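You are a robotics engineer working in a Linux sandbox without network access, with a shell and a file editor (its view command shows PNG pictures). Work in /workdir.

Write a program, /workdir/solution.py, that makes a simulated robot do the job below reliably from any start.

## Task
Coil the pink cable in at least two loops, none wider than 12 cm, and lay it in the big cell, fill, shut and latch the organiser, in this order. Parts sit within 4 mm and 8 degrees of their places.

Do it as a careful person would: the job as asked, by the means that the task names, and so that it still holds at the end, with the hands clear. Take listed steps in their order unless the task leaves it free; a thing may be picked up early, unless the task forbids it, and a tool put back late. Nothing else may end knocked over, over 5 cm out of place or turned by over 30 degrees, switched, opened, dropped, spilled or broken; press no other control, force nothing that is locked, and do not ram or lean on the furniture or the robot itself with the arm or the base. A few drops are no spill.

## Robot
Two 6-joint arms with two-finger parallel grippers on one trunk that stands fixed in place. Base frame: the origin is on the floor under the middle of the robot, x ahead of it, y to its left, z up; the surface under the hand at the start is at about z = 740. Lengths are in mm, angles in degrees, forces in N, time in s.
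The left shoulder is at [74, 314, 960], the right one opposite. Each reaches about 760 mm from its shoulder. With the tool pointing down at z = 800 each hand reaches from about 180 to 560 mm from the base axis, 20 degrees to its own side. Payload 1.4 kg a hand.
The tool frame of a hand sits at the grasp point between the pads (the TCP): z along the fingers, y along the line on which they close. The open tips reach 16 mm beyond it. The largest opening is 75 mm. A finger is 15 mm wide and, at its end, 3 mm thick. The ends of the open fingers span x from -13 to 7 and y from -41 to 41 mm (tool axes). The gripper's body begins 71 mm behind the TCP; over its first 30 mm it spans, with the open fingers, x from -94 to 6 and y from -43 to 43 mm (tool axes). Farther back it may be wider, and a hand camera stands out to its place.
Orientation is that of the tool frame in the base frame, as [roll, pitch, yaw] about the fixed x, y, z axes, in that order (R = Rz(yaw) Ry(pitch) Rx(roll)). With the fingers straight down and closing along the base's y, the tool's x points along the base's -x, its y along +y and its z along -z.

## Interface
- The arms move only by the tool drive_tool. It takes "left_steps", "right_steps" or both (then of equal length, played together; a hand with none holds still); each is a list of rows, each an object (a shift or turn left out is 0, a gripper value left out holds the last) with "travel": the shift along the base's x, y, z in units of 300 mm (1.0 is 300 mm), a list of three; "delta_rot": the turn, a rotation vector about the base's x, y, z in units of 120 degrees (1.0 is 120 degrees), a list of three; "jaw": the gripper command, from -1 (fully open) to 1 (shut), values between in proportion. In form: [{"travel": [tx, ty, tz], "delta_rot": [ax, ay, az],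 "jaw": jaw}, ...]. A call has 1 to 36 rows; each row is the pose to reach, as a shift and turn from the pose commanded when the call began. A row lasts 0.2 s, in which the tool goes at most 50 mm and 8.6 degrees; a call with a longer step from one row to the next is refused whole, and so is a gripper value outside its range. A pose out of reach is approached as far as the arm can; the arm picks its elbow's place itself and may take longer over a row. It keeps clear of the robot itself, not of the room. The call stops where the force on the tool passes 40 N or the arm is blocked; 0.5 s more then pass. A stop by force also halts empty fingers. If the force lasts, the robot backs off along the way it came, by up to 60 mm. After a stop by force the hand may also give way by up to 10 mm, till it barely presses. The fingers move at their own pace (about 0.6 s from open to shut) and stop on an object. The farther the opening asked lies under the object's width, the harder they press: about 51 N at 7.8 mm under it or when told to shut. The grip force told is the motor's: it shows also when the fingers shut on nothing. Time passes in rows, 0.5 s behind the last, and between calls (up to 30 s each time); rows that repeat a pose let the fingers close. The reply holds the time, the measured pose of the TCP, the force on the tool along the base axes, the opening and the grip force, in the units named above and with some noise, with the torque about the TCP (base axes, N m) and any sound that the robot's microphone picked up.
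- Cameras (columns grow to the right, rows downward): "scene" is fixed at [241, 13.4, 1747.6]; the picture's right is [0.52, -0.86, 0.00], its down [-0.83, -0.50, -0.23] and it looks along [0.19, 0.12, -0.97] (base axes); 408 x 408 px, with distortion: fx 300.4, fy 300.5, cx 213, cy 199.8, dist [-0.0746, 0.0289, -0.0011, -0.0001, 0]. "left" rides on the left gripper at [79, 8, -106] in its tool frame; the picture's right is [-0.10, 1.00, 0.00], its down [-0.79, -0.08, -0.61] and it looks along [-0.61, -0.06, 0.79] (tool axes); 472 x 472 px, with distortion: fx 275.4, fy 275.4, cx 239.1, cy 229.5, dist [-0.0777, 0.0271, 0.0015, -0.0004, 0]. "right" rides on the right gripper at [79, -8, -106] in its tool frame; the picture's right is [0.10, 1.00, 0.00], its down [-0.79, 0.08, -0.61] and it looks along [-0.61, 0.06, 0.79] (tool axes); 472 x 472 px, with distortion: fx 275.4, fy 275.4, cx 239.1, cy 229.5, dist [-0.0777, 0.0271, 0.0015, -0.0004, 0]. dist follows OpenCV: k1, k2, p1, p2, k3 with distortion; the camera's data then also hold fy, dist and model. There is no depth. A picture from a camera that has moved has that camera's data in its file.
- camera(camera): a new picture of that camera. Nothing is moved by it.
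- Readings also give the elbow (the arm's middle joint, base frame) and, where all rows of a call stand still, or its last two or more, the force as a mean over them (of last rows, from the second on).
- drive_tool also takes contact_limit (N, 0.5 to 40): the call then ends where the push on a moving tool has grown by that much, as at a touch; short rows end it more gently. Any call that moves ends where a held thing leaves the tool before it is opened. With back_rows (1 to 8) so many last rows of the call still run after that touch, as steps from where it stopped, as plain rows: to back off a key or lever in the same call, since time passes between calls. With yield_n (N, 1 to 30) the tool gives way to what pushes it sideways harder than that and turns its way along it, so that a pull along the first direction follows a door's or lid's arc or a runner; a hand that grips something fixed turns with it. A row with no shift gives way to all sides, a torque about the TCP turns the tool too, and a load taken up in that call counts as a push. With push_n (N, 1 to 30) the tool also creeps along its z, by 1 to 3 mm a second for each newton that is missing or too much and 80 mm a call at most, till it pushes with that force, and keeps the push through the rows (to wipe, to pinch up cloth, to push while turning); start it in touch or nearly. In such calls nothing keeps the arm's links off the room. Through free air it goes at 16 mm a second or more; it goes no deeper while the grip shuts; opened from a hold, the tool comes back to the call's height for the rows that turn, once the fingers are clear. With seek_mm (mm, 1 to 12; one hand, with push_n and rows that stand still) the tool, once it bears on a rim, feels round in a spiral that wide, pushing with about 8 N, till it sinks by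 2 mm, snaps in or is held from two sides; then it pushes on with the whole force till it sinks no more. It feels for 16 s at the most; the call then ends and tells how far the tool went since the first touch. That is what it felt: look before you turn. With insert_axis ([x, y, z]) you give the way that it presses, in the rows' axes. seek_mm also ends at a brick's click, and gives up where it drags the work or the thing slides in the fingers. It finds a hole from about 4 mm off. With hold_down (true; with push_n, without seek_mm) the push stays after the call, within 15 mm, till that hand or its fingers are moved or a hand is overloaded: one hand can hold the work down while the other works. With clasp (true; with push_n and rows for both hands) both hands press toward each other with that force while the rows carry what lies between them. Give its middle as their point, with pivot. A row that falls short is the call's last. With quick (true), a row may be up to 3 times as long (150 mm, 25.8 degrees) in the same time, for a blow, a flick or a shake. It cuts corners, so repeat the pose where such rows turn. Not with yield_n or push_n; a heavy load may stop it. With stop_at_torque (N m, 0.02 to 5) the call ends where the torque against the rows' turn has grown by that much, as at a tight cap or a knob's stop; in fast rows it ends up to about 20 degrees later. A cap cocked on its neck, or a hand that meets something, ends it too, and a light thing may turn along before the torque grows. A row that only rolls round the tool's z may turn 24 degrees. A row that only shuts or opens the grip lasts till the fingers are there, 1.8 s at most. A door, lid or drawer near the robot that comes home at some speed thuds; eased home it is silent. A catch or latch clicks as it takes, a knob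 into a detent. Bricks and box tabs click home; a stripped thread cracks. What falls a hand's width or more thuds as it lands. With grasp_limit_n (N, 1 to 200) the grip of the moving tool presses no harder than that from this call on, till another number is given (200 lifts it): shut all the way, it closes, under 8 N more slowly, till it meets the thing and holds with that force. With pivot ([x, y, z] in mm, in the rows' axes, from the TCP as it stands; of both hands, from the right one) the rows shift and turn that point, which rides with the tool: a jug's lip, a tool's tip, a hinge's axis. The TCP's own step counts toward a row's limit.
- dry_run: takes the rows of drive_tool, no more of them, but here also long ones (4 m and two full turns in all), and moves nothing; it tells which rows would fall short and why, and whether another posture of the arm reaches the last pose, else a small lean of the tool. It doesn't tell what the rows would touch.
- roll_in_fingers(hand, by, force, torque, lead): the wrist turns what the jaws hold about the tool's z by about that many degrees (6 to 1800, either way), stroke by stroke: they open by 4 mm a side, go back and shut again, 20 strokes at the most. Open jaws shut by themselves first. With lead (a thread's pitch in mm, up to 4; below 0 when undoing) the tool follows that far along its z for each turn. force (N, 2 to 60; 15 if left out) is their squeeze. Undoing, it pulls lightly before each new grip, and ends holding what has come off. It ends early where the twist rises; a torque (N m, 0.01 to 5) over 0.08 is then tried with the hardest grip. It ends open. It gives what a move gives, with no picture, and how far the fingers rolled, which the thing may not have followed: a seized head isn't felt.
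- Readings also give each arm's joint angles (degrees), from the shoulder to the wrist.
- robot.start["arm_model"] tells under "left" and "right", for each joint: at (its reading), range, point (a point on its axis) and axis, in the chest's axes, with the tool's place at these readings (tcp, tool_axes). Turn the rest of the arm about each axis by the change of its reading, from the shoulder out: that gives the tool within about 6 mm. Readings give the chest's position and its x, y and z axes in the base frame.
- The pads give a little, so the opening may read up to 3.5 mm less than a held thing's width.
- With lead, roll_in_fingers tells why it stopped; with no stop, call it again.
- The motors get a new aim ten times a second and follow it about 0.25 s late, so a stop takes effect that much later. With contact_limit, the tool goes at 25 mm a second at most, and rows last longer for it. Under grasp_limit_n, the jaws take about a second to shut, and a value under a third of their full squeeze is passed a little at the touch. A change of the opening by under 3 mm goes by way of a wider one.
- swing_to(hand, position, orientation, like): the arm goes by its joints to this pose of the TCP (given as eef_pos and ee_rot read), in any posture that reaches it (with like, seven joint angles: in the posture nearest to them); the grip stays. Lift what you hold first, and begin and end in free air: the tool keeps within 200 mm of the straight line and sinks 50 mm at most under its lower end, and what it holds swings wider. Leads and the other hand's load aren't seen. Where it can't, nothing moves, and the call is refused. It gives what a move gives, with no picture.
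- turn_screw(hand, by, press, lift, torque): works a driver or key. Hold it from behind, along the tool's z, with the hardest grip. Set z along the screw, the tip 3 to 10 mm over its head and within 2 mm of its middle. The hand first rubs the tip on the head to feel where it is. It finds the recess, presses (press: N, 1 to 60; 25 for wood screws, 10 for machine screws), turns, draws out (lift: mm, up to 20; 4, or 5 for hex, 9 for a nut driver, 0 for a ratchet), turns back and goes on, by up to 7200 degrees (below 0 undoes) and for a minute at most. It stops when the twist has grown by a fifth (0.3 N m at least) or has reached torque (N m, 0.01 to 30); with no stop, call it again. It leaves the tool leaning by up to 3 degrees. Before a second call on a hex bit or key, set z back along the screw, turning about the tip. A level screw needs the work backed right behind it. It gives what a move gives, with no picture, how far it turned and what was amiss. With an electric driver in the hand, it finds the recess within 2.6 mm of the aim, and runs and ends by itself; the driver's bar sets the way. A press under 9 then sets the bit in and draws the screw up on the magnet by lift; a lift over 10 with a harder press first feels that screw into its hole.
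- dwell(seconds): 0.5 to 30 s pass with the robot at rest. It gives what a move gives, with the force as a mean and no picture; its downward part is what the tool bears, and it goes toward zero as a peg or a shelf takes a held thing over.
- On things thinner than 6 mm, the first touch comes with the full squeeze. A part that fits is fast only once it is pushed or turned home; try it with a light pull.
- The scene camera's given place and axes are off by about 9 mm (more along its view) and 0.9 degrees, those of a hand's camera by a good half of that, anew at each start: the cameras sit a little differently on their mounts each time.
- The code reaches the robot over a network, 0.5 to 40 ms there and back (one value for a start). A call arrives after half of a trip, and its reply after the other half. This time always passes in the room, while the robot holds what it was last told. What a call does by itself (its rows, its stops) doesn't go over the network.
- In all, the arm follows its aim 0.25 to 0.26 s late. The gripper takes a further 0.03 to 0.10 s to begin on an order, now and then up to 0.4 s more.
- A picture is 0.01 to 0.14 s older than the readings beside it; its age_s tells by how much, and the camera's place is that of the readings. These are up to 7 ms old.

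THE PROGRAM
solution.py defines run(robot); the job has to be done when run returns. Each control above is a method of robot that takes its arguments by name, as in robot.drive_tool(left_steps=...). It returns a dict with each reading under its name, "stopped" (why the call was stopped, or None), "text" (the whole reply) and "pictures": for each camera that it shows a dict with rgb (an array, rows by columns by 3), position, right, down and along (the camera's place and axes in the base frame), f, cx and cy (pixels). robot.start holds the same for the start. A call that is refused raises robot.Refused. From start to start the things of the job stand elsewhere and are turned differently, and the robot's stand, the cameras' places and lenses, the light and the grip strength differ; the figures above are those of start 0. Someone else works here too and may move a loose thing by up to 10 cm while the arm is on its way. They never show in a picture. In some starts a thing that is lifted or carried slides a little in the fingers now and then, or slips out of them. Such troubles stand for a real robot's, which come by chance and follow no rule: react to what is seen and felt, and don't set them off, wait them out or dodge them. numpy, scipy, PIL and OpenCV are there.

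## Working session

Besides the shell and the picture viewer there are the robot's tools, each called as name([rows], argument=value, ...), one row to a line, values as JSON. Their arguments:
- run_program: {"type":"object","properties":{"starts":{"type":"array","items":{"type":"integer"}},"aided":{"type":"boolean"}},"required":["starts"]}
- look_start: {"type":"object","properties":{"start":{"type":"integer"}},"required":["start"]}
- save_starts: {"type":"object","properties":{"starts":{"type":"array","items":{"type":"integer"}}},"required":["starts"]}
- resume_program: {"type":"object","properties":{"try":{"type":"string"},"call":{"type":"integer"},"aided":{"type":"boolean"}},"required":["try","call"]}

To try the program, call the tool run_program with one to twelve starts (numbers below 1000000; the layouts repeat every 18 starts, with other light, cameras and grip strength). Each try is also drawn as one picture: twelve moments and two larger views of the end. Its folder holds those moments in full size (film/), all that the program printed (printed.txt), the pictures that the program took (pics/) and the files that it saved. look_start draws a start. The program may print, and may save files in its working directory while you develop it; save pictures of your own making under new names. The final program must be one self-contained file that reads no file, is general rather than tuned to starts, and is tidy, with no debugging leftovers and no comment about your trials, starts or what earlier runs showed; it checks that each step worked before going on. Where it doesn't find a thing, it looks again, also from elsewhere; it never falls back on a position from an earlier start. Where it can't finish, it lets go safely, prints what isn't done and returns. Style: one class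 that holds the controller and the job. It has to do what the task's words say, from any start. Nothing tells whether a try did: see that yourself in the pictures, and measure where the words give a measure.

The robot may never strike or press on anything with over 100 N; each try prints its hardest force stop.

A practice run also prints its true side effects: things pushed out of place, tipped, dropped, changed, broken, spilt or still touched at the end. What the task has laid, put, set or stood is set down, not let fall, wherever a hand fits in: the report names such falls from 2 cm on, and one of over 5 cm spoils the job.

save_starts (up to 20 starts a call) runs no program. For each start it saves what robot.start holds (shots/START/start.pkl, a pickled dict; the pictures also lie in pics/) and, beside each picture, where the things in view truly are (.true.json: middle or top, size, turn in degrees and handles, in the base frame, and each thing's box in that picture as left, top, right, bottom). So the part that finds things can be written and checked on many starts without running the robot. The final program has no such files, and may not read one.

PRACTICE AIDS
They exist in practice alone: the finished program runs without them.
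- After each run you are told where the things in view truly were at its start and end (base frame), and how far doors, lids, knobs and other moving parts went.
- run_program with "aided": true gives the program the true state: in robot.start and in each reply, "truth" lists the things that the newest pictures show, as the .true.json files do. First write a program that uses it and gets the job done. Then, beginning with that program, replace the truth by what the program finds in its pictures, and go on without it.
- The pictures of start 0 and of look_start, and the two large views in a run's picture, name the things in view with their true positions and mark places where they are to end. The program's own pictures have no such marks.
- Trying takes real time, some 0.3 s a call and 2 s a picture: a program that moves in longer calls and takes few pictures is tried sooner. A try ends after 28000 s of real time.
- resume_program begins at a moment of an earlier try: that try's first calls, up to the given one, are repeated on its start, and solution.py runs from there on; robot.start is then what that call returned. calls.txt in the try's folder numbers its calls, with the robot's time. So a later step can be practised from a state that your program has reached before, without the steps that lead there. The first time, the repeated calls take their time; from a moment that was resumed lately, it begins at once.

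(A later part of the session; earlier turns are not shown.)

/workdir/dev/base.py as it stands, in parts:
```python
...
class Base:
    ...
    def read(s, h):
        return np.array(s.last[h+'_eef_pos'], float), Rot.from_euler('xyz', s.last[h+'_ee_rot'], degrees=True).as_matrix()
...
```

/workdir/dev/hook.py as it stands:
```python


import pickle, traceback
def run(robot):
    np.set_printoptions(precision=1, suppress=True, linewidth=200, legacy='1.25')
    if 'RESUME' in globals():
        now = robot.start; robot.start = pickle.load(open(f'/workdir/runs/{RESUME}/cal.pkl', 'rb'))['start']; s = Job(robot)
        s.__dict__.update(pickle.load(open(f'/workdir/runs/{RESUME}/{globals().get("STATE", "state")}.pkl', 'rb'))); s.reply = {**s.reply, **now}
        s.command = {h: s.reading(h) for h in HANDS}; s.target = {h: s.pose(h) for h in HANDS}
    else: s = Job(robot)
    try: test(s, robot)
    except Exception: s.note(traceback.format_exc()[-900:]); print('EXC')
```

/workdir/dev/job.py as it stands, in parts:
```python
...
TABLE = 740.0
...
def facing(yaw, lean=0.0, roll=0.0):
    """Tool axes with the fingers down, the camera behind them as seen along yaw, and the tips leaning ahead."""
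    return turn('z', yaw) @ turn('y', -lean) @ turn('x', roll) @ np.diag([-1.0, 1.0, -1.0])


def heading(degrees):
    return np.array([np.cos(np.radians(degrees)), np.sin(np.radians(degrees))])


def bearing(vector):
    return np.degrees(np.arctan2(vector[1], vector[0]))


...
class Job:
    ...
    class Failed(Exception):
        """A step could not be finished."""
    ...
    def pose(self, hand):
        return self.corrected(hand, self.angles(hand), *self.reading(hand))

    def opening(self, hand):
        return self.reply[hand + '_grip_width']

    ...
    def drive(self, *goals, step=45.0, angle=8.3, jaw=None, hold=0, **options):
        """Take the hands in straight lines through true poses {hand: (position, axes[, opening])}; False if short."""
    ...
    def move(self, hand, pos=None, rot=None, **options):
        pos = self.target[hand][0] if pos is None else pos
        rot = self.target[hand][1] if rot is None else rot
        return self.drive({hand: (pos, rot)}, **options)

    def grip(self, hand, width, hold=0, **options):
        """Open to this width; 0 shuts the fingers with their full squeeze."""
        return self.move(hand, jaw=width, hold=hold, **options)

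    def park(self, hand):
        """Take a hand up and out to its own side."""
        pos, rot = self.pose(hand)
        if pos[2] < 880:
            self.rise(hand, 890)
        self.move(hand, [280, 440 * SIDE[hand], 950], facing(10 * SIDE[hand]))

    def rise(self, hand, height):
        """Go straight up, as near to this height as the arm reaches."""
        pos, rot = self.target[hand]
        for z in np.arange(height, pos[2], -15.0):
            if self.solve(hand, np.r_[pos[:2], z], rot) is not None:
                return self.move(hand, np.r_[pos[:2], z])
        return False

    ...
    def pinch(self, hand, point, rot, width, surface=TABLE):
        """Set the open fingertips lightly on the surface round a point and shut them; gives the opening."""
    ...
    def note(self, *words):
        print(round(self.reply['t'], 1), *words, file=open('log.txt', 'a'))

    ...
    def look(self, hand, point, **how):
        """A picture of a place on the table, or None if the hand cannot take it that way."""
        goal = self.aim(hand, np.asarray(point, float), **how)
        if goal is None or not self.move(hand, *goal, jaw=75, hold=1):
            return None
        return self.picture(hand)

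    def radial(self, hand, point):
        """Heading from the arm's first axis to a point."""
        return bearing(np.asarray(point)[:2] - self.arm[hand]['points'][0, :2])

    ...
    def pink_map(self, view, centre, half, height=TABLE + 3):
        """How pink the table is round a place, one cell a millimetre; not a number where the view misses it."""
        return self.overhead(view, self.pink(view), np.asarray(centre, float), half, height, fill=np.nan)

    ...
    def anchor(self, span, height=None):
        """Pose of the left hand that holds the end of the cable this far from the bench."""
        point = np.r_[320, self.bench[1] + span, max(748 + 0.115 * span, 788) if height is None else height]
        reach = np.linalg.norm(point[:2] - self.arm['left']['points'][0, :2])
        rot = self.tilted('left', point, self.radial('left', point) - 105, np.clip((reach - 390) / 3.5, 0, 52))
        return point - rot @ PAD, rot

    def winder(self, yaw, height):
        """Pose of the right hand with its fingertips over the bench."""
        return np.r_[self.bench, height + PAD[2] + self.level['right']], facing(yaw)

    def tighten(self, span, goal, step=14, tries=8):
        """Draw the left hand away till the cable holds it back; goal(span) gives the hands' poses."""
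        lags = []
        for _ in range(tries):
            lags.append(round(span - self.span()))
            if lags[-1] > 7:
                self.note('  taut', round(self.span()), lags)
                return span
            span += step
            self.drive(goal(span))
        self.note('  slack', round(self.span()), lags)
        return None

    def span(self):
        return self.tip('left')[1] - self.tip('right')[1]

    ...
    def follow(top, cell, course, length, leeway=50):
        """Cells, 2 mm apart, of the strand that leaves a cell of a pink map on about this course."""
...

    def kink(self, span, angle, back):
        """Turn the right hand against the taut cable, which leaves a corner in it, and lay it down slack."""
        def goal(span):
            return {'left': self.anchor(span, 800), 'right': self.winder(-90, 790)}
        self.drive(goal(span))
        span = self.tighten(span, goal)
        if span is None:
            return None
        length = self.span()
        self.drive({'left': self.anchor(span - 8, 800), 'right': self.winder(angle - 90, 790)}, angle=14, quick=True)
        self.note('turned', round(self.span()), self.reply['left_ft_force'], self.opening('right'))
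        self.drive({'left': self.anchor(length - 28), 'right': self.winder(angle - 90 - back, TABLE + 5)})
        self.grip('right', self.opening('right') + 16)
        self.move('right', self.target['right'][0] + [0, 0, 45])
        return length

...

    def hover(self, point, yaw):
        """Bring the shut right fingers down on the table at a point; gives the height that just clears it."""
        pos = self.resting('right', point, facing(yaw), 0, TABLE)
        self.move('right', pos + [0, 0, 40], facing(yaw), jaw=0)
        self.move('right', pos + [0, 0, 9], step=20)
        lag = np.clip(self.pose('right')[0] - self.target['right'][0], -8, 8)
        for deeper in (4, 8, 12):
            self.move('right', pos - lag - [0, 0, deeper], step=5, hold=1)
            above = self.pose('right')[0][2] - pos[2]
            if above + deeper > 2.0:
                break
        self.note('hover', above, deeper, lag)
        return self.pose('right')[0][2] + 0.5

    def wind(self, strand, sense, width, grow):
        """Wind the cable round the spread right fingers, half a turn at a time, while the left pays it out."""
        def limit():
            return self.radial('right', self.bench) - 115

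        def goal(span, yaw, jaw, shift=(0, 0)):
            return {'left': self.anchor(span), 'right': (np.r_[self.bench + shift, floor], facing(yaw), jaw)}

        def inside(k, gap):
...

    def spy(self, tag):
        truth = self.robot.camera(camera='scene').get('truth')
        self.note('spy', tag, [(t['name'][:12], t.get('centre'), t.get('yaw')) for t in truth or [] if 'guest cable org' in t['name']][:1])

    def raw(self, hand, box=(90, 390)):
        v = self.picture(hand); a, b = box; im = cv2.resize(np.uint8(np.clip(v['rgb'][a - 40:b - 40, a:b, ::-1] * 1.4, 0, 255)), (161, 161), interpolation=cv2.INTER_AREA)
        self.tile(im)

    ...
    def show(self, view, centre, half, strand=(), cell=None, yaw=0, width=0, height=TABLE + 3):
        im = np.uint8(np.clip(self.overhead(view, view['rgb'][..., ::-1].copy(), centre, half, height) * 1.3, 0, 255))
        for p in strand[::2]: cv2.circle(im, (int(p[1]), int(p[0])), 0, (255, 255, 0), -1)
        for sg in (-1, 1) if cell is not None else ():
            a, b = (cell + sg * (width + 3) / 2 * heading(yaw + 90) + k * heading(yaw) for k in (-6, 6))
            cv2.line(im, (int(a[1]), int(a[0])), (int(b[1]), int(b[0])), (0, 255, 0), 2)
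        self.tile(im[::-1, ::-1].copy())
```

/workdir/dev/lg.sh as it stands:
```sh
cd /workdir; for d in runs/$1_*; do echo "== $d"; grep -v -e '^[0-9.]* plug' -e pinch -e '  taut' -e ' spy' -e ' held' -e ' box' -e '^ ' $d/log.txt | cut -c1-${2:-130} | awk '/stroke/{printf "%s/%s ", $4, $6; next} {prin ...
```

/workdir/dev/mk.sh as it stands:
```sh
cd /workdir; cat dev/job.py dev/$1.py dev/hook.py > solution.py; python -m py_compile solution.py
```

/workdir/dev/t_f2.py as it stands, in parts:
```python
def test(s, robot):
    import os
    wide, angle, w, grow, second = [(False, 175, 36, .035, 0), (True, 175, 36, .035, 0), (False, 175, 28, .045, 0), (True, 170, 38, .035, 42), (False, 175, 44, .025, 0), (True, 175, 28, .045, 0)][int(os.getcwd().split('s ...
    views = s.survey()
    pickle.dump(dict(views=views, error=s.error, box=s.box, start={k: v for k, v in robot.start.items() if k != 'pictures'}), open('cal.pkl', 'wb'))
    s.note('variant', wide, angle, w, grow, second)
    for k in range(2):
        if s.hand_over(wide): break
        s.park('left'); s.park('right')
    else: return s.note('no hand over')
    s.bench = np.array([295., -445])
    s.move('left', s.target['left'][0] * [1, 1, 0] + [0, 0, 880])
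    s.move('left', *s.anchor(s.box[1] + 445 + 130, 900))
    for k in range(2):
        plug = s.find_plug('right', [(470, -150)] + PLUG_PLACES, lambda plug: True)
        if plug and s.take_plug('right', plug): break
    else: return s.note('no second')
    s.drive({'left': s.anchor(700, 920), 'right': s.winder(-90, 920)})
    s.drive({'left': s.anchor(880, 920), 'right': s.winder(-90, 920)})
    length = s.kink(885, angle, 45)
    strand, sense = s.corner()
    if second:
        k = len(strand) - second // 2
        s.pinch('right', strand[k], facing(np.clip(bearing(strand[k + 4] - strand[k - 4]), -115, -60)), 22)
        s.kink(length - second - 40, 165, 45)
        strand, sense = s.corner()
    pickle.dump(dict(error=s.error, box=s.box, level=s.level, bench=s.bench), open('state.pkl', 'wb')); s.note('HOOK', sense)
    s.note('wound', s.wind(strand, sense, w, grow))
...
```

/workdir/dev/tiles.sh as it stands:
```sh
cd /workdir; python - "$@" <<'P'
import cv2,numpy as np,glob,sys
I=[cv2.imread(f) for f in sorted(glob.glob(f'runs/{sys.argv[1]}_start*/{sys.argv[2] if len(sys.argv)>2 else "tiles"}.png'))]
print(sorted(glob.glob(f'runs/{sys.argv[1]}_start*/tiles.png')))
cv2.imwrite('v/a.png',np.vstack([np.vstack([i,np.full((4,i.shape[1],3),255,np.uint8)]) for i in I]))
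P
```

run_program(starts=[2,20,41,59,79,97], aided=true)

```text
start 2: the program ran to its end; ended at 141 s after 115 calls; force stops 0; side effects: none; picture: runs/042_start2/film.png
truly, at the start (base frame, mm): pink cable middle [352.0, -336.0, 742.0]; big cell top [382.0, 11.0, 742.0], turned -81.0 degrees; guest cable organiser middle [375.0, 43.0, 753.0], turned -81.0 degrees; strapped white cable middle [397.0, 115.0, 752.0], turned -81.0 degrees; strapped white cable middle [335.0, 274.0, 750.0], turned -89.0 degrees; organiser lid middle [505.0, 65.0, 751.0], turned to 188.4 degrees (shut 0.0, open 200.0); wide pink plug middle [490.0, -249.0, 744.0], turned -68.0 degrees; small pink plug middle [512.0, -305.0, 743.0], turned -68.0 degrees; leaflet middle [709.0, -5.0, 873.0], turned -105.0 degrees
truly, at the end (base frame, mm): pink cable middle [309.0, -94.0, 751.0]; big cell top [390.0, 11.0, 742.0], turned -80.0 degrees; guest cable organiser middle [382.0, 43.0, 753.0], turned -80.0 degrees; strapped white cable middle [402.0, 115.0, 752.0], turned -80.0 degrees; wide pink plug middle [304.0, -482.0, 744.0], turned -95.0 degrees; small pink plug middle [318.0, 318.0, 745.0], turned -19.0 degrees
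truly, parts that move: organiser lid turns from 0 (shut) to 200 (open) degrees: 188.4 at the start, 188.4 to 188.4 on the way, 188.4 at the end; left organiser latch turns from 0 (shut) to 110 (open) degrees: 88 at the start, 88 to 88 on the way, 88 at the end; right organiser latch turns from 0 (shut) to 110 (open) degrees: 88 at the start, 88 to 88 on the way, 88 at the end

start 20: the program ran to its end; ended at 127 s after 109 calls; force stops 0; side effects: none; picture: runs/042_start20/film.png
truly, at the start (base frame, mm): pink cable middle [352.0, -336.0, 742.0]; big cell top [382.0, 11.0, 742.0], turned -81.0 degrees; guest cable organiser middle [375.0, 43.0, 753.0], turned -81.0 degrees; strapped white cable middle [397.0, 115.0, 752.0], turned -81.0 degrees; strapped white cable middle [335.0, 274.0, 750.0], turned -89.0 degrees; wide pink plug middle [490.0, -249.0, 744.0], turned -68.0 degrees; organiser lid middle [505.0, 65.0, 751.0], turned to 188.4 degrees (shut 0.0, open 200.0); small pink plug middle [512.0, -305.0, 743.0], turned -68.0 degrees
truly, at the end (base frame, mm): pink cable middle [294.0, -9.0, 742.0]; big cell top [393.0, 14.0, 742.0], turned -80.0 degrees; guest cable organiser middle [385.0, 46.0, 753.0], turned -80.0 degrees; strapped white cable middle [406.0, 118.0, 752.0], turned -80.0 degrees; strapped white cable middle [335.0, 274.0, 750.0], turned -89.0 degrees; small pink plug middle [358.0, -328.0, 744.0], turned 63.0 degrees; wide pink plug middle [332.0, 403.0, 744.0], turned 22.0 degrees
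truly, parts that move: organiser lid turns from 0 (shut) to 200 (open) degrees: 188.4 at the start, 188.4 to 188.4 on the way, 188.4 at the end; left organiser latch turns from 0 (shut) to 110 (open) degrees: 88 at the start, 88 to 88 on the way, 88 at the end; right organiser latch turns from 0 (shut) to 110 (open) degrees: 88 at the start, 88 to 88 on the way, 88 at the end

start 41: the program ran to its end; ended at 68 s after 60 calls; force stops 1, the hardest at 40 N; side effects: none; picture: runs/042_start41/film.png
truly, at the start (base frame, mm): pink cable middle [343.0, -236.0, 742.0]; big cell top [258.0, -6.0, 742.0], turned -67.0 degrees; guest cable organiser middle [243.0, 24.0, 753.0], turned -67.0 degrees; strapped white cable middle [248.0, 99.0, 752.0], turned -67.0 degrees; strapped white cable middle [244.0, 220.0, 750.0], turned -149.0 degrees; small pink plug middle [509.0, -220.0, 743.0], turned -103.0 degrees; wide pink plug middle [523.0, -162.0, 744.0], turned -103.0 degrees; organiser lid middle [365.0, 75.0, 751.0], turned to 188.4 degrees (shut 0.0, open 200.0); left organiser latch middle [411.0, 155.0, 743.0], turned to 88.0 degrees (shut 0.0, open 110.0)
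truly, at the end (base frame, mm): pink cable middle [344.0, -235.0, 742.0]; big cell top [258.0, -6.0, 742.0], turned -67.0 degrees; guest cable organiser middle [243.0, 24.0, 753.0], turned -67.0 degrees; strapped white cable middle [248.0, 99.0, 752.0], turned -67.0 degrees; strapped white cable middle [244.0, 220.0, 750.0], turned -149.0 degrees; small pink plug middle [515.0, -214.0, 743.0], turned -95.0 degrees; wide pink plug middle [523.0, -162.0, 744.0], turned -103.0 degrees; organiser lid middle [365.0, 75.0, 751.0], turned to 188.4 degrees (shut 0.0, open 200.0)
truly, parts that move: organiser lid turns from 0 (shut) to 200 (open) degrees: 188.4 at the start, 188.4 to 188.4 on the way, 188.4 at the end; left organiser latch turns from 0 (shut) to 110 (open) degrees: 88 at the start, 88 to 88 on the way, 88 at the end; right organiser latch turns from 0 (shut) to 110 (open) degrees: 88 at the start, 88 to 88 on the way, 88 at the end

start 59: the program ran to its end; ended at 149 s after 123 calls; force stops 0; side effects: none; picture: runs/042_start59/film.png
truly, at the start (base frame, mm): pink cable middle [343.0, -236.0, 742.0]; big cell top [258.0, -6.0, 742.0], turned -67.0 degrees; guest cable organiser middle [243.0, 24.0, 753.0], turned -67.0 degrees; strapped white cable middle [248.0, 99.0, 752.0], turned -67.0 degrees; strapped white cable middle [244.0, 220.0, 750.0], turned -149.0 degrees; organiser lid middle [365.0, 75.0, 751.0], turned to 188.4 degrees (shut 0.0, open 200.0); small pink plug middle [509.0, -220.0, 743.0], turned -103.0 degrees; wide pink plug middle [523.0, -162.0, 744.0], turned -103.0 degrees; leaflet middle [679.0, 81.0, 873.0], turned -93.0 degrees
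truly, at the end (base frame, mm): pink cable middle [294.0, 1.0, 753.0]; big cell top [267.0, -7.0, 742.0], turned -67.0 degrees; guest cable organiser middle [253.0, 24.0, 753.0], turned -67.0 degrees; strapped white cable middle [258.0, 98.0, 752.0], turned -67.0 degrees; strapped white cable middle [244.0, 220.0, 750.0], turned -149.0 degrees; small pink plug middle [319.0, -372.0, 747.0], turned 41.0 degrees; wide pink plug middle [317.0, 437.0, 744.0], turned 10.0 degrees; organiser lid middle [375.0, 74.0, 751.0], turned to 188.4 degrees (shut 0.0, open 200.0)
truly, parts that move: organiser lid turns from 0 (shut) to 200 (open) degrees: 188.4 at the start, 188.4 to 188.4 on the way, 188.4 at the end; left organiser latch turns from 0 (shut) to 110 (open) degrees: 88 at the start, 88 to 88 on the way, 88 at the end; right organiser latch turns from 0 (shut) to 110 (open) degrees: 88 at the start, 88 to 88 on the way, 88 at the end

start 79: the program ran to its end; ended at 133 s after 111 calls; force stops 0; side effects: none; picture: runs/042_start79/film.png
truly, at the start (base frame, mm): pink cable middle [304.0, -326.0, 742.0]; big cell top [289.0, 10.0, 742.0], turned -118.0 degrees; guest cable organiser middle [303.0, 40.0, 753.0], turned -118.0 degrees; strapped white cable middle [364.0, 83.0, 752.0], turned -118.0 degrees; strapped white cable middle [271.0, 245.0, 750.0], turned -178.0 degrees; organiser lid middle [420.0, -22.0, 751.0], turned to 188.4 degrees (shut 0.0, open 200.0); wide pink plug middle [431.0, -223.0, 744.0], turned -62.0 degrees; small pink plug middle [459.0, -276.0, 743.0], turned -62.0 degrees; leaflet middle [670.0, 129.0, 873.0], turned -79.0 degrees
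truly, at the end (base frame, mm): pink cable middle [315.0, -3.0, 753.0]; big cell top [303.0, 10.0, 742.0], turned -118.0 degrees; guest cable organiser middle [317.0, 40.0, 753.0], turned -118.0 degrees; strapped white cable middle [377.0, 83.0, 752.0], turned -118.0 degrees; strapped white cable middle [271.0, 245.0, 750.0], turned -178.0 degrees; wide pink plug middle [320.0, -388.0, 744.0], turned -97.0 degrees; small pink plug middle [279.0, 399.0, 744.0], turned -6.0 degrees; right organiser latch middle [471.0, -107.0, 743.0], turned to 88.0 degrees (shut 0.0, open 110.0); organiser lid middle [433.0, -22.0, 751.0], turned to 188.4 degrees (shut 0.0, open 200.0)
truly, parts that move: organiser lid turns from 0 (shut) to 200 (open) degrees: 188.4 at the start, 188.4 to 188.4 on the way, 188.4 at the end; left organiser latch turns from 0 (shut) to 110 (open) degrees: 88 at the start, 88 to 88 on the way, 88 at the end; right organiser latch turns from 0 (shut) to 110 (open) degrees: 88 at the start, 88 to 88 on the way, 88 at the end

start 97: the program ran to its end; ended at 129 s after 109 calls; force stops 0; side effects: none; picture: runs/042_start97/film.png
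truly, at the start (base frame, mm): pink cable middle [304.0, -326.0, 742.0]; big cell top [289.0, 10.0, 742.0], turned -118.0 degrees; guest cable organiser middle [303.0, 40.0, 753.0], turned -118.0 degrees; strapped white cable middle [364.0, 83.0, 752.0], turned -118.0 degrees; strapped white cable middle [271.0, 245.0, 750.0], turned -178.0 degrees; wide pink plug middle [431.0, -223.0, 744.0], turned -62.0 degrees; right organiser latch middle [458.0, -106.0, 743.0], turned to 88.0 degrees (shut 0.0, open 110.0); organiser lid middle [420.0, -22.0, 751.0], turned to 188.4 degrees (shut 0.0, open 200.0); small pink plug middle [459.0, -276.0, 743.0], turned -62.0 degrees; leaflet middle [670.0, 129.0, 873.0], turned -79.0 degrees
truly, at the end (base frame, mm): pink cable middle [282.0, -2.0, 751.0]; big cell top [300.0, 12.0, 742.0], turned -118.0 degrees; guest cable organiser middle [314.0, 42.0, 753.0], turned -118.0 degrees; strapped white cable middle [374.0, 85.0, 752.0], turned -118.0 degrees; strapped white cable middle [271.0, 245.0, 750.0], turned -178.0 degrees; small pink plug middle [376.0, -371.0, 743.0], turned -16.0 degrees; wide pink plug middle [302.0, 411.0, 744.0], turned 21.0 degrees; organiser lid middle [430.0, -21.0, 751.0], turned to 188.4 degrees (shut 0.0, open 200.0)
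truly, parts that move: right organiser latch turns from 0 (shut) to 110 (open) degrees: 88 at the start, 88 to 88 on the way, 88 at the end; organiser lid turns from 0 (shut) to 200 (open) degrees: 188.4 at the start, 188.4 to 188.4 on the way, 188.4 at the end; left organiser latch turns from 0 (shut) to 110 (open) degrees: 88 at the start, 88 to 88 on the way, 88 at the end
```

```bash
cd /workdir; sh dev/lg.sh 042; sh dev/tiles.sh 042
```

```text
== runs/042_start2
40.0 variant False 175 36 0.035 0
96.9 turned 867 [0.2, -4.8, 0.0] 14.1
104.4 HOOK -1
108.1 hover -0.18893379001497124 4 [ 3.4 -0.7  4.1]
741/73 129.5   slack 766 [-8, -6, -7, -6, -6, -5, -5, -6]
129.5 wound False
== runs/042_start20
39.2 variant True 175 36 0.035 0
94.6 turned 869 [1.0, -4.4, 0.5] 9.7
102.1 HOOK 1
105.7 hover 0.8816749818702192 4 [ 2.  -1.3  3.4]
119.2   slack 847 [2, 5, 4, 5, 5, 5, 2, 2]
119.2 wound False
== runs/042_start41
39.4 variant False 175 28 0.045 0
45.4 short: 13 ["right joints allow a turn about the tool's z of: [90.0, -140.0]", 'head pan, tilt: [-10.0, 67.4]', 'stops so far:
68.4 no hand over
== runs/042_start59
39.6 variant True 170 38 0.035 42
95.9 turned 872 [1.0, -4.7, -0.2] 9.9
115.1 turned 843 [1.3, -2.0, -1.4] 1.4
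122.3 HOOK -1
126.2 hover 5.0473948774804285 4 [ 3.3 -1.5  2.8]
139.8   slack 868 [-1, 1, 3, 1, 1, 1, 0, 1]
139.8 wound False
== runs/042_start79
40.4 variant False 175 44 0.025 0
97.5 turned 876 [-0.6, -4.7, 0.3] 14.4
105.2 HOOK -1
108.9 hover -0.199814932709387 4 [ 2.3 -1.5  2.1]
122.9   slack 840 [2, 4, 3, 4, 4, 4, 4, 4]
122.9 wound False
== runs/042_start97
40.7 variant True 175 28 0.045 0
96.5 turned 875 [1.7, -3.8, -1.1] 9.7
104.1 HOOK 1
107.7 hover -0.8902974527497918 4 [ 2.  -1.   2.2]
121.4   slack 849 [-1, 1, 1, 2, 1, 1, 1, 2]
121.4 wound False
['runs/042_start2/tiles.png', 'runs/042_start20/tiles.png', 'runs/042_start59/tiles.png', 'runs/042_start79/tiles.png', 'runs/042_start97/tiles.png']
```

View /workdir/v/a.png

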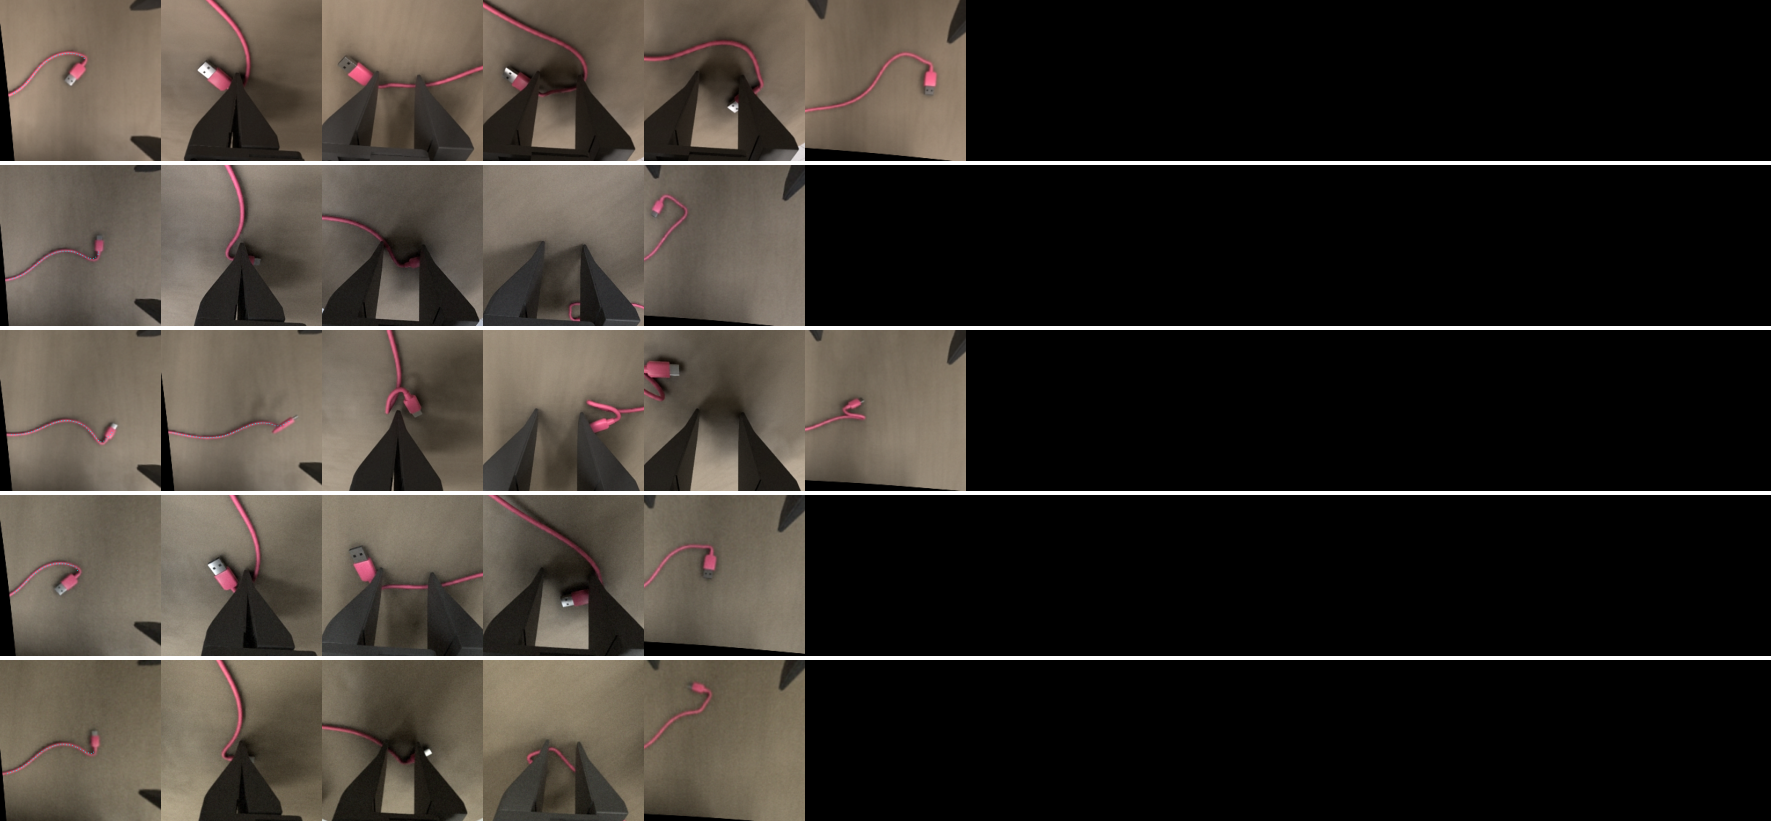

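```bash
cd /workdir && tail -8 runs/042_start2/log.txt | cut -c1-150; tail -4 runs/042_start79/log.txt| cut -c1-150; sed -n 3,8p runs/042_start41/log.txt | cut -c1-330; ls runs/042_start2/pics | tail -14 | tr '\n' ' '; python - <<'P'
import cv2,glob,numpy as np
I=[]
for r in ('042_start2','042_start79'):
    f=sorted(glob.glob(f'runs/{r}/pics/*right.png'))[-5:-1]
    I.append(np.hstack([cv2.resize(np.uint8(np.clip(cv2.imread(x)[100:330,120:350]*1.5,0,255)),(440,440),interpolation=cv2.INTER_CUBIC) for x in f]))
cv2.imwrite('v/a.png',np.vstack(I))
P
```

```text
93.7   taut 908 [-4, -2, 7, 19]
96.9 turned 867 [0.2, -4.8, 0.0] 14.1
104.4 HOOK -1
108.1 hover -0.18893379001497124 4 [ 3.4 -0.7  4.1]
116.4   taut 746 [8]
116.4 stroke 0 741 gain 73 w 36 [6.2 8.7 4.2]
129.5   slack 766 [-8, -6, -7, -6, -6, -5, -5, -6]
129.5 wound False
105.2 HOOK -1
108.9 hover -0.199814932709387 4 [ 2.3 -1.5  2.1]
122.9   slack 840 [2, 4, 3, 4, 4, 4, 4, 4]
122.9 wound False
43.3 plug right (array([ 507.9, -236.9]), -12.112658095034366, 11.649110640673518) [(array([ 515.9, -237.1]), -13.101390495900182, 11.0)]
45.4 short: 13 ["right joints allow a turn about the tool's z of: [90.0, -140.0]", 'head pan, tilt: [-10.0, 67.4]', 'stops so far: 1, the hardest at 40 N', 'stopped in row 2 (right hand): the force on the tool passed its limit at 40 N (the readings are from after the stop); the commanded pose is now the measured one']
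47.4 pinch right [ 516. -237.] 40 lag [0. 0. 0.] err [ 2.4  2.9 18.6] 4 [-4.8, 0.7, 15.0]
48.7 held 7.0
57.8 plug right (array([ 509.3, -233.7]), -7.157794495283943, 11.649110640673518) [(array([ 517.6, -232.7]), -7.896672964270798, 11.0)]
61.4 pinch right [ 518. -233.] 40 lag [1.5 2.1 8. ] err [ 1.4  2.  16.9] 4 [-5.6, 1.6, 16.0]
079_right.json 079_right.png 100_right.json 100_right.png 105_right.json 105_right.png 110_right.json 110_right.png 114_right.json 114_right.png 128_right.json 128_right.png 137_right.json 137_right.png 
```

View /workdir/v/a.png

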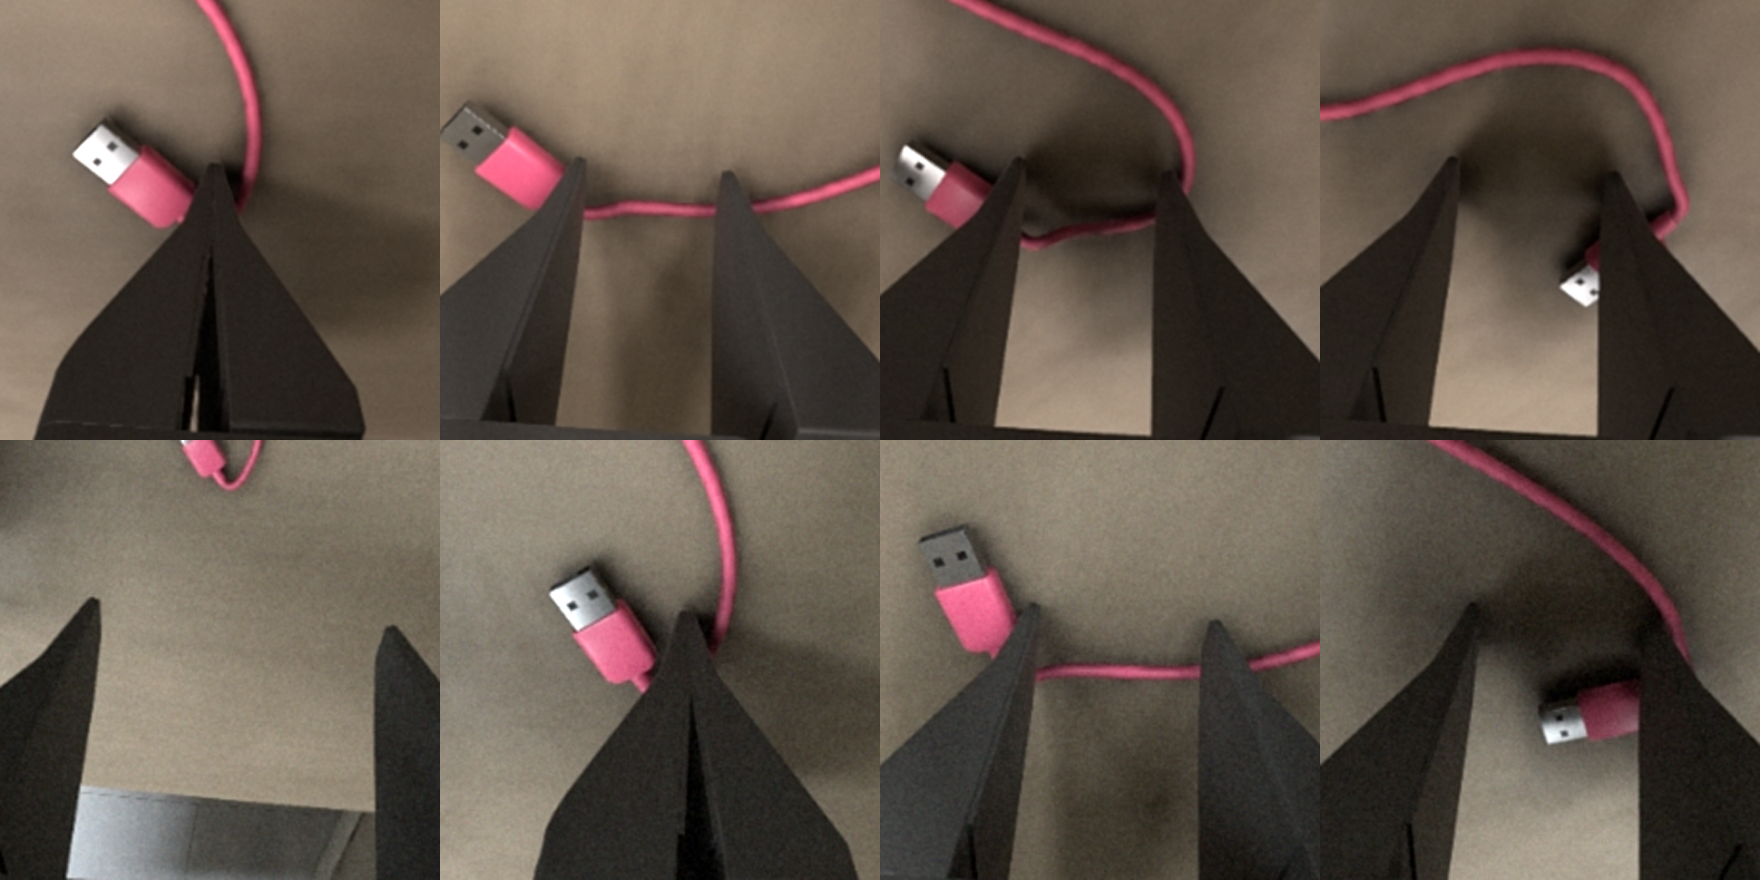

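```bash
cd /workdir
python - <<'P'
src = open('dev/job.py').read()
a = src.index("    def tighten(self"); b = src.index("    def span(self")
src = src[:a] + '''    def tighten(self, span, goal, step=14):
        """Draw the left hand away till the cable holds it back; goal(span) gives the hands' poses."""
        lags, slack = [], self.target['right'][0][1] - self.pose('right')[0][1]
        while span < 950:
            span += step
            self.drive(goal(span))
            lags.append(round(span - self.span() + slack))
            if lags[-1] > 8:
                self.note('  taut', round(self.span()), lags, self.reply['left_ft_force'][1])
                return span
        self.note('  slack', round(self.span()), lags)
        return None

''' + src[b:]
a = src.index("    def kink(self"); b = src.index("    def hover(self")
src = src[:a] + '''    def kink(self, span, sense, angle, back):
        """Turn the right hand against the taut cable, which leaves a corner in it, and lay it down slack."""
        def goal(span):
            return {'left': self.anchor(span, 800), 'right': self.winder(-90 * sense, 790)}
        self.drive(goal(span))
        span = self.tighten(span, goal)
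        if span is None:
            raise self.Failed('the cable slipped')
        length = self.span()
        self.drive({'left': self.anchor(span - 8, 800), 'right': self.winder(sense * (angle - 90), 790)}, angle=14, quick=True)
        self.note('turned', round(self.span()), self.reply['left_ft_force'], self.opening('right'))
        self.drive({'left': self.anchor(length - 22), 'right': self.winder(sense * (angle - 90 - back), TABLE + 5)})
        self.grip('right', self.opening('right') + 16)
        self.move('right', self.target['right'][0] + [0, 0, 45])
        return length

    def corner(self):
        """The cable up to its last corner as points 2 mm apart, the sense of the hook there, and its clear middle."""
        view = self.look('right', self.bench + [15, 70], yaw=-90, height=920)
        centre, half = self.bench + [10, 50], 110
        top = self.pink_map(view, centre, half)
        mask = np.nan_to_num(top) > 0.45
        column = np.flatnonzero(mask.any(0))[-1] - 4
        cells = self.follow(top, (np.flatnonzero(mask[:, column])[0] + 1, column), -90, 300)
        courses = np.degrees(np.unwrap(np.arctan2(*np.diff(cells, axis=0).T[::-1])))
        bent = np.flatnonzero(np.abs(courses + 90) > 70)
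        cells = cells[:bent[0] + 1] if len(bent) else cells
        near = np.argwhere(mask)
        near = near[np.linalg.norm(near - cells[-1], axis=1) < 65]
        sense = int(np.sign((near.mean(0) - cells[-1]) @ heading(bearing(cells[-1] - cells[-12]) + 90)))
        hull = cv2.fillConvexPoly(np.zeros(mask.shape, np.uint8), cv2.convexHull(np.int32(near[:, ::-1])), 1)
        room = ndi.distance_transform_edt(~mask & (hull > 0))
        middle = np.array(np.unravel_index(room.argmax(), room.shape), float)
        self.show(view, centre, half, cells, middle, 0, 2)
        return cells + centre - half, sense, middle + centre - half

''' + src[b:]
src = src.replace("return self.pose('right')[0][2] + 0.5", "return self.pose('right')[0][2] + 1.2")
a = src.index("    def wind(self"); b = src.index("    def spy(self")
src = src[:a] + '''    def wind(self, middle, sense, width, grow, home):
        """Wind the cable round the spread right fingers, half a turn at a time, while the left pays it out."""
        def ends():
            limit = self.radial('right', self.bench) - 113
            return (limit, limit + 192) if sense > 0 else (limit + 226, limit + 34)

        def goal(span, yaw, jaw):
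            return {'left': self.anchor(span), 'right': (np.r_[self.bench, floor], facing(yaw), jaw)}
        floor = self.hover(middle, -90)
        span, gain, self.bench = self.span() - 4, 50, np.array(home, float)
        self.drive(goal(span, -90, 0), step=20)
        for stroke in range(26):
            before, (yaw, last) = span, ends()
            self.drive(goal(span, -30, 0), goal(span, yaw, 0), quick=True, angle=25)
            self.drive(goal(span, yaw, width), hold=2)
            if stroke < 2: self.raw('right')
            feed = min(2.4 * (width / 2 + 13) if stroke < 3 else gain + 20, span - 105)
            self.drive(*[goal(span - feed * share, yaw + (last - yaw) * share, width)
                         for share in np.linspace(0, 1, 9)[1:]], quick=True, angle=25)
            asked = self.tighten(span - feed, lambda span: goal(span, last, width), step=12)
            self.raw('right')
            if asked is None:
                return False
            span = self.span() - 5
            gain = before - span
            self.note('stroke', stroke, round(span), 'gain', round(gain), 'w', round(width), self.pose('right')[0] - self.target['right'][0])
            self.drive(goal(span, last, width), goal(span, last, 0), hold=2)
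            if self.opening('right') > 1.5: self.note('   opening', self.opening('right'))
            if span < 125:
                return True
            self.bench = np.array([home[0], np.interp(span, (120, 380), (-340, home[1]))])
            width = min(width + grow * max(gain, 0) + (4 if stroke > 3 and gain < 28 else 0), 62)
            gain = max(gain, 35)
        return False

''' + src[b:]
open('dev/job.py', 'w').write(src)
t = open('dev/t_f2.py').read()
t = t.replace(t[t.index("    wide, angle"):t.index("    views =")], "    wide, count, side, w, grow = [(False, 3, 45, 38, .035), (True, 3, 48, 38, .035), (False, 4, 45, 38, .035), (True, 4, 48, 38, .035), (False, 3, 55, 46, .025), (False, 2, 45, 38, .035)][int(os.getcwd().split('start')[-1]) // 18 % 6]\n")
t = t.replace("wide, angle, w, grow, second", "wide, count, side, w, grow").replace("s.bench = np.array([295., -445])", "s.bench = np.array([325., -410])")
t = t[:t.index("    length = s.kink")] + '''    length = s.kink(880, 1, 172, 45)
    strand, sense, middle = s.corner()
    for n in range(count - 1):
        k = len(strand) - side // 2
        yaw = bearing(strand[k + 4] - strand[k - 4]) + 180 * (sense < 0); radial = s.radial('right', strand[k])
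        s.note('held', s.pinch('right', strand[k], facing(np.clip(yaw, radial - 113, radial + 113)), 20))
        length = s.kink(length - side - 40, sense, 172, 45)
        strand, _, middle = s.corner()
    pickle.dump(dict(error=s.error, box=s.box, level=s.level, bench=s.bench), open('state.pkl', 'wb')); s.note('HOOK', sense)
    s.note('wound', s.wind(middle, sense, w, grow, (295, -445) if sense > 0 else (320, -380)))
    s.rise('right', 800); s.grip('left', 25); s.rise('left', 850); s.park('left')
    s.show(s.look('right', s.bench + [0, 30], yaw=-10, height=920), s.bench + [0, 20], 110)
'''
open('dev/t_f2.py', 'w').write(t)
P
sh dev/mk.sh t_f2
```

```text
(no output)
```

run_program(starts=[2,20,38,59,79,97], aided=true)

```text
start 2: the program ran to its end; ended at 188 s after 155 calls; force stops 0; side effects: none; picture: runs/043_start2/film.png
truly, at the start (base frame, mm): pink cable middle [352.0, -336.0, 742.0]; big cell top [382.0, 11.0, 742.0], turned -81.0 degrees; guest cable organiser middle [375.0, 43.0, 753.0], turned -81.0 degrees; strapped white cable middle [397.0, 115.0, 752.0], turned -81.0 degrees; strapped white cable middle [335.0, 274.0, 750.0], turned -89.0 degrees; organiser lid middle [505.0, 65.0, 751.0], turned to 188.4 degrees (shut 0.0, open 200.0); wide pink plug middle [490.0, -249.0, 744.0], turned -68.0 degrees; small pink plug middle [512.0, -305.0, 743.0], turned -68.0 degrees; leaflet middle [709.0, -5.0, 873.0], turned -105.0 degrees
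truly, at the end (base frame, mm): pink cable middle [378.0, 166.0, 759.0]; big cell top [389.0, 10.0, 742.0], turned -80.0 degrees; guest cable organiser middle [381.0, 43.0, 753.0], turned -80.0 degrees; strapped white cable middle [401.0, 115.0, 752.0], turned -80.0 degrees; small pink plug middle [313.0, 564.0, 744.0], turned -15.0 degrees; wide pink plug middle [369.0, -170.0, 750.0], turned 77.0 degrees
truly, parts that move: organiser lid turns from 0 (shut) to 200 (open) degrees: 188.4 at the start, 188.4 to 188.4 on the way, 188.4 at the end; left organiser latch turns from 0 (shut) to 110 (open) degrees: 88 at the start, 88 to 88 on the way, 88 at the end; right organiser latch turns from 0 (shut) to 110 (open) degrees: 88 at the start, 88 to 88 on the way, 88 at the end

start 20: the program ran to its end; ended at 469 s after 389 calls; force stops 2, the hardest at 120 N; side effects: none; picture: runs/043_start20/film.png
truly, at the start (base frame, mm): pink cable middle [352.0, -336.0, 742.0]; big cell top [382.0, 11.0, 742.0], turned -81.0 degrees; guest cable organiser middle [375.0, 43.0, 753.0], turned -81.0 degrees; strapped white cable middle [397.0, 115.0, 752.0], turned -81.0 degrees; strapped white cable middle [335.0, 274.0, 750.0], turned -89.0 degrees; wide pink plug middle [490.0, -249.0, 744.0], turned -68.0 degrees; organiser lid middle [505.0, 65.0, 751.0], turned to 188.4 degrees (shut 0.0, open 200.0); small pink plug middle [512.0, -305.0, 743.0], turned -68.0 degrees
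truly, at the end (base frame, mm): pink cable middle [296.0, -320.0, 746.0]; big cell top [394.0, 12.0, 742.0], turned -80.0 degrees; guest cable organiser middle [386.0, 45.0, 753.0], turned -80.0 degrees; strapped white cable middle [407.0, 116.0, 752.0], turned -80.0 degrees; strapped white cable middle [335.0, 274.0, 750.0], turned -89.0 degrees; small pink plug middle [293.0, -437.0, 758.0], turned -78.0 degrees; wide pink plug middle [340.0, -52.0, 771.0], turned -41.0 degrees
truly, parts that move: organiser lid turns from 0 (shut) to 200 (open) degrees: 188.4 at the start, 188.4 to 188.4 on the way, 188.4 at the end; left organiser latch turns from 0 (shut) to 110 (open) degrees: 88 at the start, 88 to 88 on the way, 88 at the end; right organiser latch turns from 0 (shut) to 110 (open) degrees: 88 at the start, 88 to 88 on the way, 88 at the end

start 38: the program ran to its end; ended at 105 s after 84 calls; force stops 0; side effects: guest lead c is still touched; picture: runs/043_start38/film.png
truly, at the start (base frame, mm): pink cable middle [352.0, -336.0, 742.0]; big cell top [382.0, 11.0, 742.0], turned -81.0 degrees; guest cable organiser middle [375.0, 43.0, 753.0], turned -81.0 degrees; strapped white cable middle [397.0, 115.0, 752.0], turned -81.0 degrees; strapped white cable middle [335.0, 274.0, 750.0], turned -89.0 degrees; organiser lid middle [505.0, 65.0, 751.0], turned to 188.4 degrees (shut 0.0, open 200.0); wide pink plug middle [490.0, -249.0, 744.0], turned -68.0 degrees; small pink plug middle [512.0, -305.0, 743.0], turned -68.0 degrees; leaflet middle [709.0, -5.0, 873.0], turned -105.0 degrees
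truly, at the end (base frame, mm): pink cable middle [332.0, 71.0, 774.0]; big cell top [393.0, 11.0, 742.0], turned -80.0 degrees; guest cable organiser middle [386.0, 44.0, 753.0], turned -80.0 degrees; strapped white cable middle [406.0, 115.0, 752.0], turned -80.0 degrees; strapped white cable middle [335.0, 274.0, 750.0], turned -89.0 degrees; small pink plug middle [315.0, 474.0, 849.0], turned 15.0 degrees; wide pink plug middle [361.0, -310.0, 744.0], turned -110.0 degrees
truly, parts that move: organiser lid turns from 0 (shut) to 200 (open) degrees: 188.4 at the start, 188.4 to 188.4 on the way, 188.4 at the end; left organiser latch turns from 0 (shut) to 110 (open) degrees: 88 at the start, 88 to 88 on the way, 88 at the end; right organiser latch turns from 0 (shut) to 110 (open) degrees: 88 at the start, 88 to 88 on the way, 88 at the end
EXC

start 59: the program ran to its end; ended at 204 s after 174 calls; force stops 0; side effects: none; picture: runs/043_start59/film.png
truly, at the start (base frame, mm): pink cable middle [343.0, -236.0, 742.0]; big cell top [258.0, -6.0, 742.0], turned -67.0 degrees; guest cable organiser middle [243.0, 24.0, 753.0], turned -67.0 degrees; strapped white cable middle [248.0, 99.0, 752.0], turned -67.0 degrees; strapped white cable middle [244.0, 220.0, 750.0], turned -149.0 degrees; organiser lid middle [365.0, 75.0, 751.0], turned to 188.4 degrees (shut 0.0, open 200.0); small pink plug middle [509.0, -220.0, 743.0], turned -103.0 degrees; wide pink plug middle [523.0, -162.0, 744.0], turned -103.0 degrees; leaflet middle [679.0, 81.0, 873.0], turned -93.0 degrees
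truly, at the end (base frame, mm): pink cable middle [319.0, 120.0, 754.0]; big cell top [268.0, -11.0, 742.0], turned -67.0 degrees; guest cable organiser middle [254.0, 19.0, 753.0], turned -67.0 degrees; strapped white cable middle [257.0, 94.0, 752.0], turned -67.0 degrees; strapped white cable middle [244.0, 220.0, 750.0], turned -149.0 degrees; wide pink plug middle [318.0, 540.0, 744.0], turned 15.0 degrees; small pink plug middle [336.0, -126.0, 744.0], turned 71.0 degrees; organiser lid middle [375.0, 72.0, 751.0], turned to 188.4 degrees (shut 0.0, open 200.0)
truly, parts that move: organiser lid turns from 0 (shut) to 200 (open) degrees: 188.4 at the start, 188.4 to 188.4 on the way, 188.4 at the end; right organiser latch turns from 0 (shut) to 110 (open) degrees: 88 at the start, 88 to 88.1 on the way, 88.1 at the end; left organiser latch turns from 0 (shut) to 110 (open) degrees: 88 at the start, 88 to 88 on the way, 88 at the end

start 79: the program ran to its end; ended at 335 s after 286 calls; force stops 1, the hardest at 40 N; side effects: none; picture: runs/043_start79/film.png
truly, at the start (base frame, mm): pink cable middle [304.0, -326.0, 742.0]; big cell top [289.0, 10.0, 742.0], turned -118.0 degrees; guest cable organiser middle [303.0, 40.0, 753.0], turned -118.0 degrees; strapped white cable middle [364.0, 83.0, 752.0], turned -118.0 degrees; strapped white cable middle [271.0, 245.0, 750.0], turned -178.0 degrees; organiser lid middle [420.0, -22.0, 751.0], turned to 188.4 degrees (shut 0.0, open 200.0); wide pink plug middle [431.0, -223.0, 744.0], turned -62.0 degrees; small pink plug middle [459.0, -276.0, 743.0], turned -62.0 degrees; leaflet middle [670.0, 129.0, 873.0], turned -79.0 degrees
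truly, at the end (base frame, mm): pink cable middle [328.0, 190.0, 759.0]; big cell top [298.0, 191.0, 742.0], turned -145.0 degrees; guest cable organiser middle [324.0, 212.0, 753.0], turned -145.0 degrees; strapped white cable middle [397.0, 223.0, 752.0], turned -145.0 degrees; strapped white cable middle [257.0, 274.0, 750.0], turned -158.0 degrees; small pink plug middle [273.0, 566.0, 744.0], turned -9.0 degrees; wide pink plug middle [268.0, -43.0, 749.0], turned 10.0 degrees; right organiser latch middle [396.0, 12.0, 743.0], turned to 88.2 degrees (shut 0.0, open 110.0); organiser lid middle [400.0, 104.0, 751.0], turned to 188.4 degrees (shut 0.0, open 200.0)
truly, parts that move: organiser lid turns from 0 (shut) to 200 (open) degrees: 188.4 at the start, 188.4 to 188.4 on the way, 188.4 at the end; left organiser latch turns from 0 (shut) to 110 (open) degrees: 88 at the start, 88 to 88.2 on the way, 88.2 at the end; right organiser latch turns from 0 (shut) to 110 (open) degrees: 88 at the start, 88 to 88.2 on the way, 88.2 at the end

start 97: the program ran to its end; ended at 163 s after 137 calls; force stops 0; side effects: none; picture: runs/043_start97/film.png
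truly, at the start (base frame, mm): pink cable middle [304.0, -326.0, 742.0]; big cell top [289.0, 10.0, 742.0], turned -118.0 degrees; guest cable organiser middle [303.0, 40.0, 753.0], turned -118.0 degrees; strapped white cable middle [364.0, 83.0, 752.0], turned -118.0 degrees; strapped white cable middle [271.0, 245.0, 750.0], turned -178.0 degrees; wide pink plug middle [431.0, -223.0, 744.0], turned -62.0 degrees; right organiser latch middle [458.0, -106.0, 743.0], turned to 88.0 degrees (shut 0.0, open 110.0); organiser lid middle [420.0, -22.0, 751.0], turned to 188.4 degrees (shut 0.0, open 200.0); small pink plug middle [459.0, -276.0, 743.0], turned -62.0 degrees; leaflet middle [670.0, 129.0, 873.0], turned -79.0 degrees
truly, at the end (base frame, mm): pink cable middle [333.0, 169.0, 757.0]; big cell top [294.0, 10.0, 742.0], turned -118.0 degrees; guest cable organiser middle [308.0, 40.0, 753.0], turned -118.0 degrees; strapped white cable middle [368.0, 83.0, 752.0], turned -118.0 degrees; strapped white cable middle [271.0, 245.0, 750.0], turned -178.0 degrees; small pink plug middle [269.0, 564.0, 744.0], turned -5.0 degrees; wide pink plug middle [331.0, -170.0, 749.0], turned 13.0 degrees; right organiser latch middle [463.0, -107.0, 743.0], turned to 88.0 degrees (shut 0.0, open 110.0); organiser lid middle [425.0, -23.0, 751.0], turned to 188.4 degrees (shut 0.0, open 200.0); left organiser latch middle [516.0, -8.0, 743.0], turned to 88.0 degrees (shut 0.0, open 110.0)
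truly, parts that move: right organiser latch turns from 0 (shut) to 110 (open) degrees: 88 at the start, 88 to 88 on the way, 88 at the end; organiser lid turns from 0 (shut) to 200 (open) degrees: 188.4 at the start, 188.4 to 188.4 on the way, 188.4 at the end; left organiser latch turns from 0 (shut) to 110 (open) degrees: 88 at the start, 88 to 88 on the way, 88 at the end
```

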